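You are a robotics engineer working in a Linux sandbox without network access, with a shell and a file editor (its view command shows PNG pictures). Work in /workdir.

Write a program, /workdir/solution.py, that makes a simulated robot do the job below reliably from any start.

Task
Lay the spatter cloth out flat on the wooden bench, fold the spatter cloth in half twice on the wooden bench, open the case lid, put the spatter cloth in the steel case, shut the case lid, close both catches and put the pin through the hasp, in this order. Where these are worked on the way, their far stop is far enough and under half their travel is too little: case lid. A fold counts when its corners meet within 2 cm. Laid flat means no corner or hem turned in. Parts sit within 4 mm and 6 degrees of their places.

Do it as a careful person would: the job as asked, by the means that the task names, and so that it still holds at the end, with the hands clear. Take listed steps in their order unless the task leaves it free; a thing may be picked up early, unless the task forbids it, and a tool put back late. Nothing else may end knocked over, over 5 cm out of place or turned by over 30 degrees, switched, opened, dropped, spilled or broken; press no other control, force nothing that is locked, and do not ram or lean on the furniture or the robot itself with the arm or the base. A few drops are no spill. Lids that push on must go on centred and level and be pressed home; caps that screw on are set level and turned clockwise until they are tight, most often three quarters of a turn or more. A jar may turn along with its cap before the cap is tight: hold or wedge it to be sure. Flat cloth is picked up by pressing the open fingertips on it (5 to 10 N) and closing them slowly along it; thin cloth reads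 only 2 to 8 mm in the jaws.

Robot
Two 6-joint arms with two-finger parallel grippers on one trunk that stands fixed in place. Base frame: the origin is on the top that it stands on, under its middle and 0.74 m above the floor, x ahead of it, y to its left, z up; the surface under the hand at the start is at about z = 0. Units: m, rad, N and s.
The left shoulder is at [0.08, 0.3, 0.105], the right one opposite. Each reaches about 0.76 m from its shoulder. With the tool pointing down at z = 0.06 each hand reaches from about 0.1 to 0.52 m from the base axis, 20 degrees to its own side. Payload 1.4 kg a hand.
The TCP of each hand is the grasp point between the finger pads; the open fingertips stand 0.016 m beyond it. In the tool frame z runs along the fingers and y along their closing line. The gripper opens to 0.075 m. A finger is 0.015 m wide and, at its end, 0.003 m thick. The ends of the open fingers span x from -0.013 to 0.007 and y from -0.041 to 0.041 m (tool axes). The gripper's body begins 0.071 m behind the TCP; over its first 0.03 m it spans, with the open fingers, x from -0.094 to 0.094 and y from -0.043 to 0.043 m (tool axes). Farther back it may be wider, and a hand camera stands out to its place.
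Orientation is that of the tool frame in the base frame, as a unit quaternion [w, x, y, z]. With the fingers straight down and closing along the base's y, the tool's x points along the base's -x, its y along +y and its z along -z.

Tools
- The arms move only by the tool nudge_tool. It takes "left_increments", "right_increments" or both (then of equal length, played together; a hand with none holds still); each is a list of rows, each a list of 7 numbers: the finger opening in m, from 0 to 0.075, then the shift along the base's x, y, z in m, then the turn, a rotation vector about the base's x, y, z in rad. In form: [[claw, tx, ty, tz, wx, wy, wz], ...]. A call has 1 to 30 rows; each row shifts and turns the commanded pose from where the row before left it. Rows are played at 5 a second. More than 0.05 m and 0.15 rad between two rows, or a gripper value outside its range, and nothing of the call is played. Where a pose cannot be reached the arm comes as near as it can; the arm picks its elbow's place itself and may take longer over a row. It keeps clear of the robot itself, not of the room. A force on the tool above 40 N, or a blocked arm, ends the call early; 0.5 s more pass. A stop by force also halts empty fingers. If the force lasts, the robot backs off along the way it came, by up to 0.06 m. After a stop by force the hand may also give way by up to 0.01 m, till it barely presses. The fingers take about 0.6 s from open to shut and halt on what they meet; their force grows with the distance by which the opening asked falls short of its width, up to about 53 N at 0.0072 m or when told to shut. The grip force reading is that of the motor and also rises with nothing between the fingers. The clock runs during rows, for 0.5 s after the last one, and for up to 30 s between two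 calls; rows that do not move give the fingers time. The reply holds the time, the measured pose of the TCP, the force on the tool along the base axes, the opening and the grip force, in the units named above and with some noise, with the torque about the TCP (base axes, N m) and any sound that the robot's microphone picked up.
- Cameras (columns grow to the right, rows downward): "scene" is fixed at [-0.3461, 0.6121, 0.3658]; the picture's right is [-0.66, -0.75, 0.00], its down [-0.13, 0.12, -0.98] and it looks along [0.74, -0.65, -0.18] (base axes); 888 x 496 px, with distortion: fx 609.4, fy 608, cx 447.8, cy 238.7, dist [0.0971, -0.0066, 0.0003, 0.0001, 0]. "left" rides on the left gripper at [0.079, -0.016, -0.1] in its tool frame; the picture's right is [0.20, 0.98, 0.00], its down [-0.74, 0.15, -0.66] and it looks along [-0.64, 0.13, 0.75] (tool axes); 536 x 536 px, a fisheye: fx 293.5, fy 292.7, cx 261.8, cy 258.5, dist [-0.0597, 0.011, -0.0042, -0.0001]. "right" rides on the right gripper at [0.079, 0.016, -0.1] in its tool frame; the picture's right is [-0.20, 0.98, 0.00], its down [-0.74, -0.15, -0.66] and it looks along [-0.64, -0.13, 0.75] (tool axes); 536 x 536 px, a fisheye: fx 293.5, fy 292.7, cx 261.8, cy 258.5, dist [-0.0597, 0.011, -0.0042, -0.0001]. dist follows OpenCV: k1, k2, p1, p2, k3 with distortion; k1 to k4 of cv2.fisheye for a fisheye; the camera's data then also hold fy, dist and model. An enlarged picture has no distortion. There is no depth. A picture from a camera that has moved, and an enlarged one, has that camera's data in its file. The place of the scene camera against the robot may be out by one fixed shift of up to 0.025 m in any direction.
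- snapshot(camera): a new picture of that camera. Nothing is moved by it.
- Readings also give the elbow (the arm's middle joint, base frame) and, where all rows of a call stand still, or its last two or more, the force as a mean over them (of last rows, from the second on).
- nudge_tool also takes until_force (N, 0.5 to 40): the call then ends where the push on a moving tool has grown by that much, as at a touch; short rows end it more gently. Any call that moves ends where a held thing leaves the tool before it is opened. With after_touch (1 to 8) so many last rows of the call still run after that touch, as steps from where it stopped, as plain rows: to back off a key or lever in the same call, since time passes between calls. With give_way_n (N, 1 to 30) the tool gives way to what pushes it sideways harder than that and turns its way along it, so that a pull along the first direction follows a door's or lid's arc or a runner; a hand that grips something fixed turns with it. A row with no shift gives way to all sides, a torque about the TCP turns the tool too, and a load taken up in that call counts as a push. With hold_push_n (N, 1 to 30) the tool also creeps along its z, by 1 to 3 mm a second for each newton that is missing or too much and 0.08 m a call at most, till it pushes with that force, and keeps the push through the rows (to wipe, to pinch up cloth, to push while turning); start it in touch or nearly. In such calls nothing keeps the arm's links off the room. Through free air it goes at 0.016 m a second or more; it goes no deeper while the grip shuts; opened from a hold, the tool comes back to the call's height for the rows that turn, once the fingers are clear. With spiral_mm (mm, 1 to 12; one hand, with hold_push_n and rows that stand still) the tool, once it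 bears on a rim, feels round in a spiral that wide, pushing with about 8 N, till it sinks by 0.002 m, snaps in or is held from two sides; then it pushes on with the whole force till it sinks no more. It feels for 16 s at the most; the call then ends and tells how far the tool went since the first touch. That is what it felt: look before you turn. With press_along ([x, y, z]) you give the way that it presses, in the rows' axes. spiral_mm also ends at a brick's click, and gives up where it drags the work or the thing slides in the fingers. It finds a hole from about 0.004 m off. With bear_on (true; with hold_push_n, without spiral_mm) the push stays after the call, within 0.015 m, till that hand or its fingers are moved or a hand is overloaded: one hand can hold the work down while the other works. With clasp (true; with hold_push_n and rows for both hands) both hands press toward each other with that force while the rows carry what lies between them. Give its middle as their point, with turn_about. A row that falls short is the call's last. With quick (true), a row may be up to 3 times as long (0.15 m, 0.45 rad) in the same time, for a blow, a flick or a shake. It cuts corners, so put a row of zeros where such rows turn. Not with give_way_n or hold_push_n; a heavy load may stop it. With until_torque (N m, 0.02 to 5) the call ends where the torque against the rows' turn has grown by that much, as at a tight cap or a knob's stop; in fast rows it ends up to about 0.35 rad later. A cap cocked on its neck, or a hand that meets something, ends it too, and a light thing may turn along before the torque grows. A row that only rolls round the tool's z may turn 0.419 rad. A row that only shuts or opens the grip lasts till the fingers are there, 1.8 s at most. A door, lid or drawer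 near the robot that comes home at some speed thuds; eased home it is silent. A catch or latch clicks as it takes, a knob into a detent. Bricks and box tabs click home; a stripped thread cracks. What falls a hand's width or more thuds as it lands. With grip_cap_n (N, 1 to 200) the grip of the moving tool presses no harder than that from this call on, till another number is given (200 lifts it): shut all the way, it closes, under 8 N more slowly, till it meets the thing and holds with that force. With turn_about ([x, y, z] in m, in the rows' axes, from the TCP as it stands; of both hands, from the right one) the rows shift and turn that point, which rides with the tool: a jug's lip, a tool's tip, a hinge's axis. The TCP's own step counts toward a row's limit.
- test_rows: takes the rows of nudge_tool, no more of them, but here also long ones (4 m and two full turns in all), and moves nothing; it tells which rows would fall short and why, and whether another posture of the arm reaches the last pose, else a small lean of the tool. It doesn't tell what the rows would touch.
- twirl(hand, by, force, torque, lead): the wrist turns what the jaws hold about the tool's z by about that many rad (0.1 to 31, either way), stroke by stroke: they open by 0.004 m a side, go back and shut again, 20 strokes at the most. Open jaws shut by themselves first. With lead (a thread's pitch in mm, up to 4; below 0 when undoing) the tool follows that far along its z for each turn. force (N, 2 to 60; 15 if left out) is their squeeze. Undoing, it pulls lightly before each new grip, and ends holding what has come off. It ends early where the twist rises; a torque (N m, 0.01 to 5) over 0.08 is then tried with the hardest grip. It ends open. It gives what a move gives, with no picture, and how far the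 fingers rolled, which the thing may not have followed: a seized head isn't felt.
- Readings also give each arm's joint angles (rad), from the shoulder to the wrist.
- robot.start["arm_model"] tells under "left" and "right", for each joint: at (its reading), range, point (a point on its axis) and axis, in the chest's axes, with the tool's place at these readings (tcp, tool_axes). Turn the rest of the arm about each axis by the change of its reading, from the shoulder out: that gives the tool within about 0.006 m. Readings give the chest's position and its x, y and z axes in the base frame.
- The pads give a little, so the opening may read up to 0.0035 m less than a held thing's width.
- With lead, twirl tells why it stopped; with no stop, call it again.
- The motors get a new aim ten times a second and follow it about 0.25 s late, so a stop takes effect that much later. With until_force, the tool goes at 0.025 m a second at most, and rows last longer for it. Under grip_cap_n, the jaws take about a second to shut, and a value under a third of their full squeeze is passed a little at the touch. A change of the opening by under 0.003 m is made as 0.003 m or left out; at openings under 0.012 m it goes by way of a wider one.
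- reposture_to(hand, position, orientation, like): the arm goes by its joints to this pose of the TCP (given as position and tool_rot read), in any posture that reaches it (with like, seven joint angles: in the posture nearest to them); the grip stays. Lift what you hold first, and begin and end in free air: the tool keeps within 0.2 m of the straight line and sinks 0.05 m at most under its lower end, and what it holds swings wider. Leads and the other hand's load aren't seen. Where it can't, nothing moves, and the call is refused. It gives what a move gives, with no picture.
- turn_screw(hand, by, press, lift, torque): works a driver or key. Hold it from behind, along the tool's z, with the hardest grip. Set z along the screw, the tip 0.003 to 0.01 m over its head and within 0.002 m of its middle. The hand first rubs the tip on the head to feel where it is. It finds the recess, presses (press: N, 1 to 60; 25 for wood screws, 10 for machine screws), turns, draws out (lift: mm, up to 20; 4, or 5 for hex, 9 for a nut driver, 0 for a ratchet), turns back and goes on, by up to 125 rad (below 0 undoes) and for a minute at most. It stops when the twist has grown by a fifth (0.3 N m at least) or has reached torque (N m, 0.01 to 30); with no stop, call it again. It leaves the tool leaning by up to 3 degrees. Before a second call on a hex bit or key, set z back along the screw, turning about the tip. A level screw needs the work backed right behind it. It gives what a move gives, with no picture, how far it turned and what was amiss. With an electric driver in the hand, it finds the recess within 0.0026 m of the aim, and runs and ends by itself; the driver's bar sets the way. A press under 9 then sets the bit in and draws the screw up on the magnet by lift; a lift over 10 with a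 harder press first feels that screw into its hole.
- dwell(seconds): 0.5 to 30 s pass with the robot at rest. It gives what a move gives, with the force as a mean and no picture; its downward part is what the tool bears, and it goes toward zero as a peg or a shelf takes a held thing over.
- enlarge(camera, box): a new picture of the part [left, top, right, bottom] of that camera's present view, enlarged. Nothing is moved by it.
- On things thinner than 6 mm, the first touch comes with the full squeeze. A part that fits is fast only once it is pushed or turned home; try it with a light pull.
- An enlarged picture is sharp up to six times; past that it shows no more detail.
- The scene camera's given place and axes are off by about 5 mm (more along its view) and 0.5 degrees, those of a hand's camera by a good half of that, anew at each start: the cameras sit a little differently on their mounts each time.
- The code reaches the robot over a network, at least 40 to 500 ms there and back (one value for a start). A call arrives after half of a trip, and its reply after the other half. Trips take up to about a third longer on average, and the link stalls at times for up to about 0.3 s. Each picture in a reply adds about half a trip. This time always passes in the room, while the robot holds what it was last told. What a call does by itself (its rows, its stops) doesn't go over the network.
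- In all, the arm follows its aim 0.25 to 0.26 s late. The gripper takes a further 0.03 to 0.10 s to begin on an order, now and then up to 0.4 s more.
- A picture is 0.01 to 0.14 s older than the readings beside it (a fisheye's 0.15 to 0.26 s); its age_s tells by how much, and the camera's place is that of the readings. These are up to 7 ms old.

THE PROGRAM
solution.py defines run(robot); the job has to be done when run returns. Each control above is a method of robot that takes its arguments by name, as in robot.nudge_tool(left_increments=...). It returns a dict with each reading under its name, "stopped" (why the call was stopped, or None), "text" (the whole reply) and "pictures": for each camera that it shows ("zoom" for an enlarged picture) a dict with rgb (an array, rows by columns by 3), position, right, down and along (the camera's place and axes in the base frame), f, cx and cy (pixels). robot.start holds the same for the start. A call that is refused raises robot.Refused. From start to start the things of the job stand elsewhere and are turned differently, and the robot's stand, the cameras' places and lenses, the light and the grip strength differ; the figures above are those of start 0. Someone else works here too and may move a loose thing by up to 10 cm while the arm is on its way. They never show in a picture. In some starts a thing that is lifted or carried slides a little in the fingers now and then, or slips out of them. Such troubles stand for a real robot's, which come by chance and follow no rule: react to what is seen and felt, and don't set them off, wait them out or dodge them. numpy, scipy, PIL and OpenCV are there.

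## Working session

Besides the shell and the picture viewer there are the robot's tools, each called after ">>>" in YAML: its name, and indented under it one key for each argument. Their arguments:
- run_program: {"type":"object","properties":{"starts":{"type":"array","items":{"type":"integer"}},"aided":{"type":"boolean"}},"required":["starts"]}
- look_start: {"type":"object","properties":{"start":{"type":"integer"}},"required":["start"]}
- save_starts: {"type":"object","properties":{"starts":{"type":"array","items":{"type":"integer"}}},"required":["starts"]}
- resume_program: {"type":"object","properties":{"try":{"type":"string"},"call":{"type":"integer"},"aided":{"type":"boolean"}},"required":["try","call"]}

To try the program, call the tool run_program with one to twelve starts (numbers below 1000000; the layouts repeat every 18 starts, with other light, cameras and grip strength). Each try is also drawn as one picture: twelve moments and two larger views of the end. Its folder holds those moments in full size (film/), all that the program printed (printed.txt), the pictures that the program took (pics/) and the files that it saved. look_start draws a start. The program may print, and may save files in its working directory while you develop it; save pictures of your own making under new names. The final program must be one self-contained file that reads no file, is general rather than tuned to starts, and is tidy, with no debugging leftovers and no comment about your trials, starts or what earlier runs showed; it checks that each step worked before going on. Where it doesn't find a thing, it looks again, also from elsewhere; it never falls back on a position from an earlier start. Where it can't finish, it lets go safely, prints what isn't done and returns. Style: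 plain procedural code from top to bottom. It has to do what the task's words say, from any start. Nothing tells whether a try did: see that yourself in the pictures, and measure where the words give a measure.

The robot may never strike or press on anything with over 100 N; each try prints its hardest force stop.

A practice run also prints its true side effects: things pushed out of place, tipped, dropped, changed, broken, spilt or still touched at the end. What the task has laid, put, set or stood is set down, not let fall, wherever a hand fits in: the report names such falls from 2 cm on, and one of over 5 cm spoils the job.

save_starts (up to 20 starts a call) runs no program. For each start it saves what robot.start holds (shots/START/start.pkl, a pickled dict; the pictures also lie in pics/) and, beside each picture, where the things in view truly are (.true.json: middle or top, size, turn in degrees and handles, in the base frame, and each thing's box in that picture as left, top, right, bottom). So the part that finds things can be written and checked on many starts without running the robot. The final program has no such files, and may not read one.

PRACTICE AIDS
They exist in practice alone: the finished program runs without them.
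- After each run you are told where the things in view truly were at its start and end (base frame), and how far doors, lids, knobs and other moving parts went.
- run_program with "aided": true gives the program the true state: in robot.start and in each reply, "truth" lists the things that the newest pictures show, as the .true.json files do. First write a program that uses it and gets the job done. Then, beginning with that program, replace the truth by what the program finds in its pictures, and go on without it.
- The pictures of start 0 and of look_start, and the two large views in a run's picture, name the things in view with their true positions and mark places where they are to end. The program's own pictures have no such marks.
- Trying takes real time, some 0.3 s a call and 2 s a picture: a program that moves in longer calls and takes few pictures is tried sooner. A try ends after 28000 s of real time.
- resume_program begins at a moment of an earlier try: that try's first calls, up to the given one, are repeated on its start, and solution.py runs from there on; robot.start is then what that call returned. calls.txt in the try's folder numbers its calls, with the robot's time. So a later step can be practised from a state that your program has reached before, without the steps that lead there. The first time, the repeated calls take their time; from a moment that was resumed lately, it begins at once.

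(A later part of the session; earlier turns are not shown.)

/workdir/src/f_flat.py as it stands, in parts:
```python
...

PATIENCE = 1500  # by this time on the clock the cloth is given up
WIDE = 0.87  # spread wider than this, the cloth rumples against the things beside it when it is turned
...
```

View /tmp/m.png

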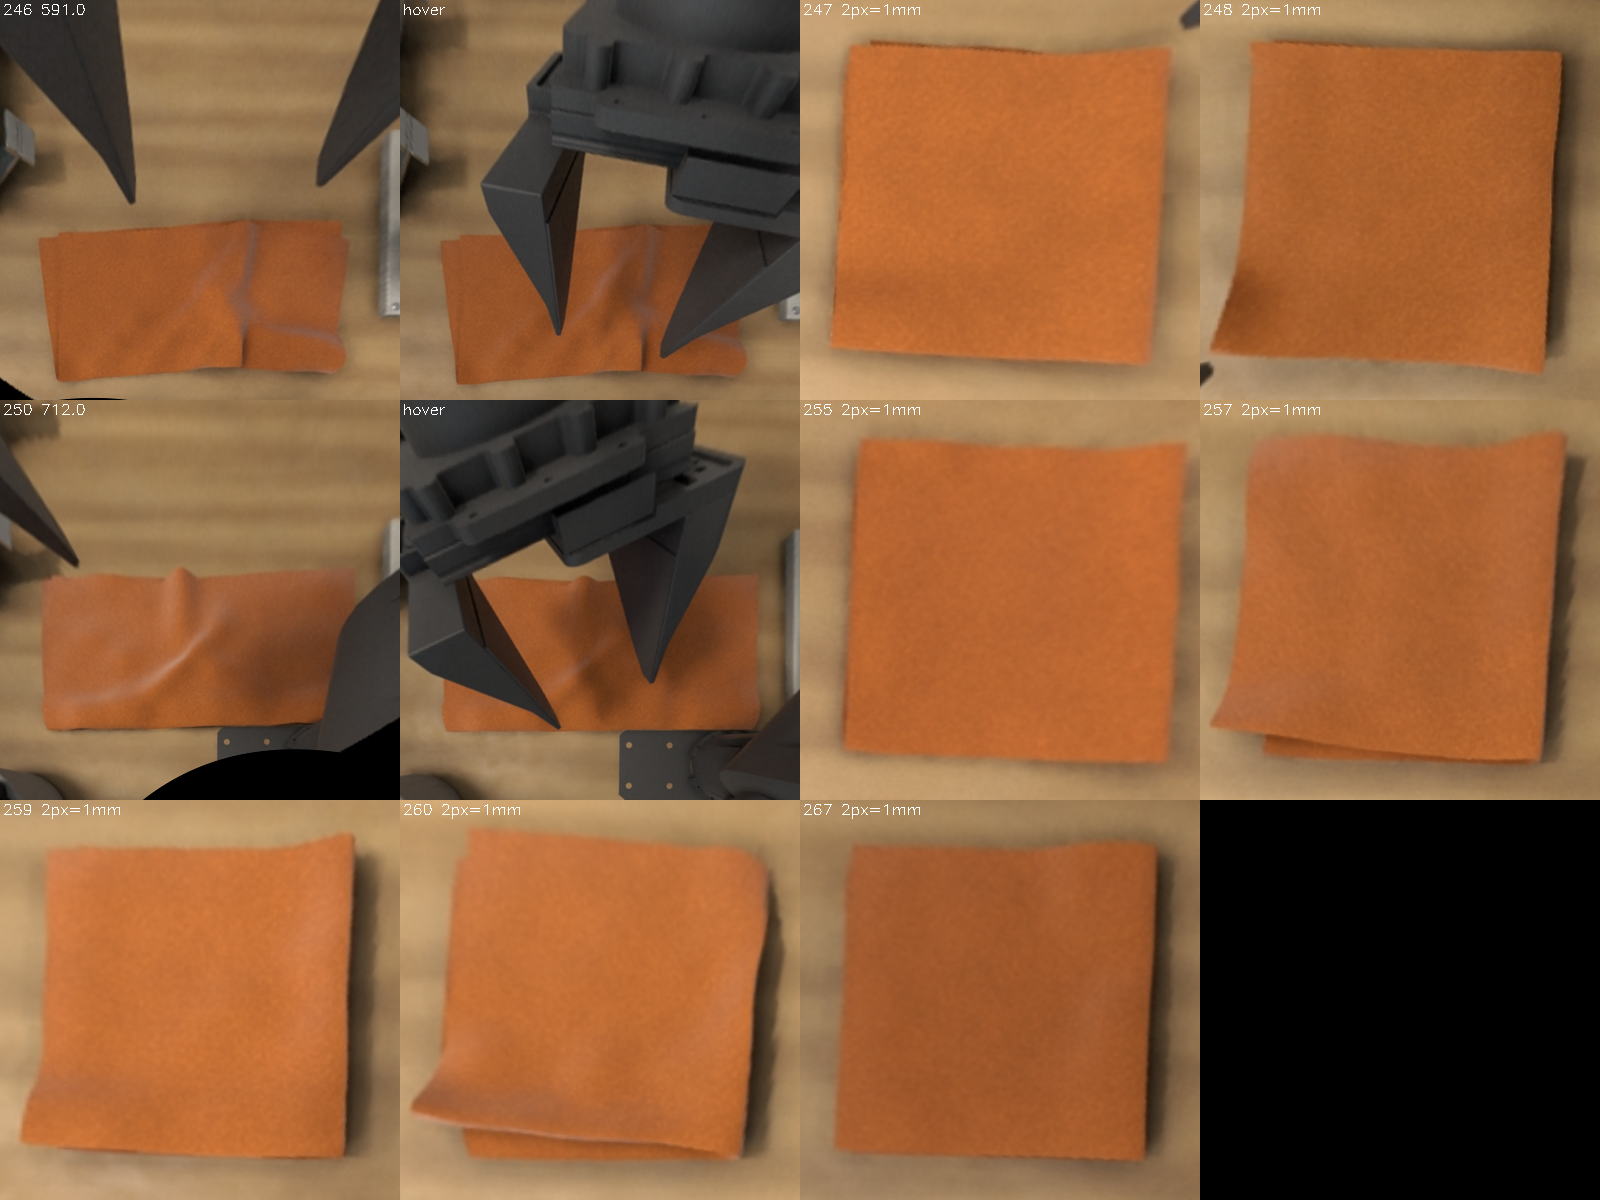

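```bash
cd /workdir; sed -i 's/^PATIENCE = 1500/PATIENCE = 6000/' solution.py src/f_flat.py; python3 -c "import solution; print(solution.PATIENCE, callable(solution.run))"; diff src/old/r054/solution.py solution.py
```

```text
6000 True
1311c1311
< PATIENCE = 1500  # by this time on the clock the cloth is given up
---
> PATIENCE = 6000  # by this time on the clock the cloth is given up
```

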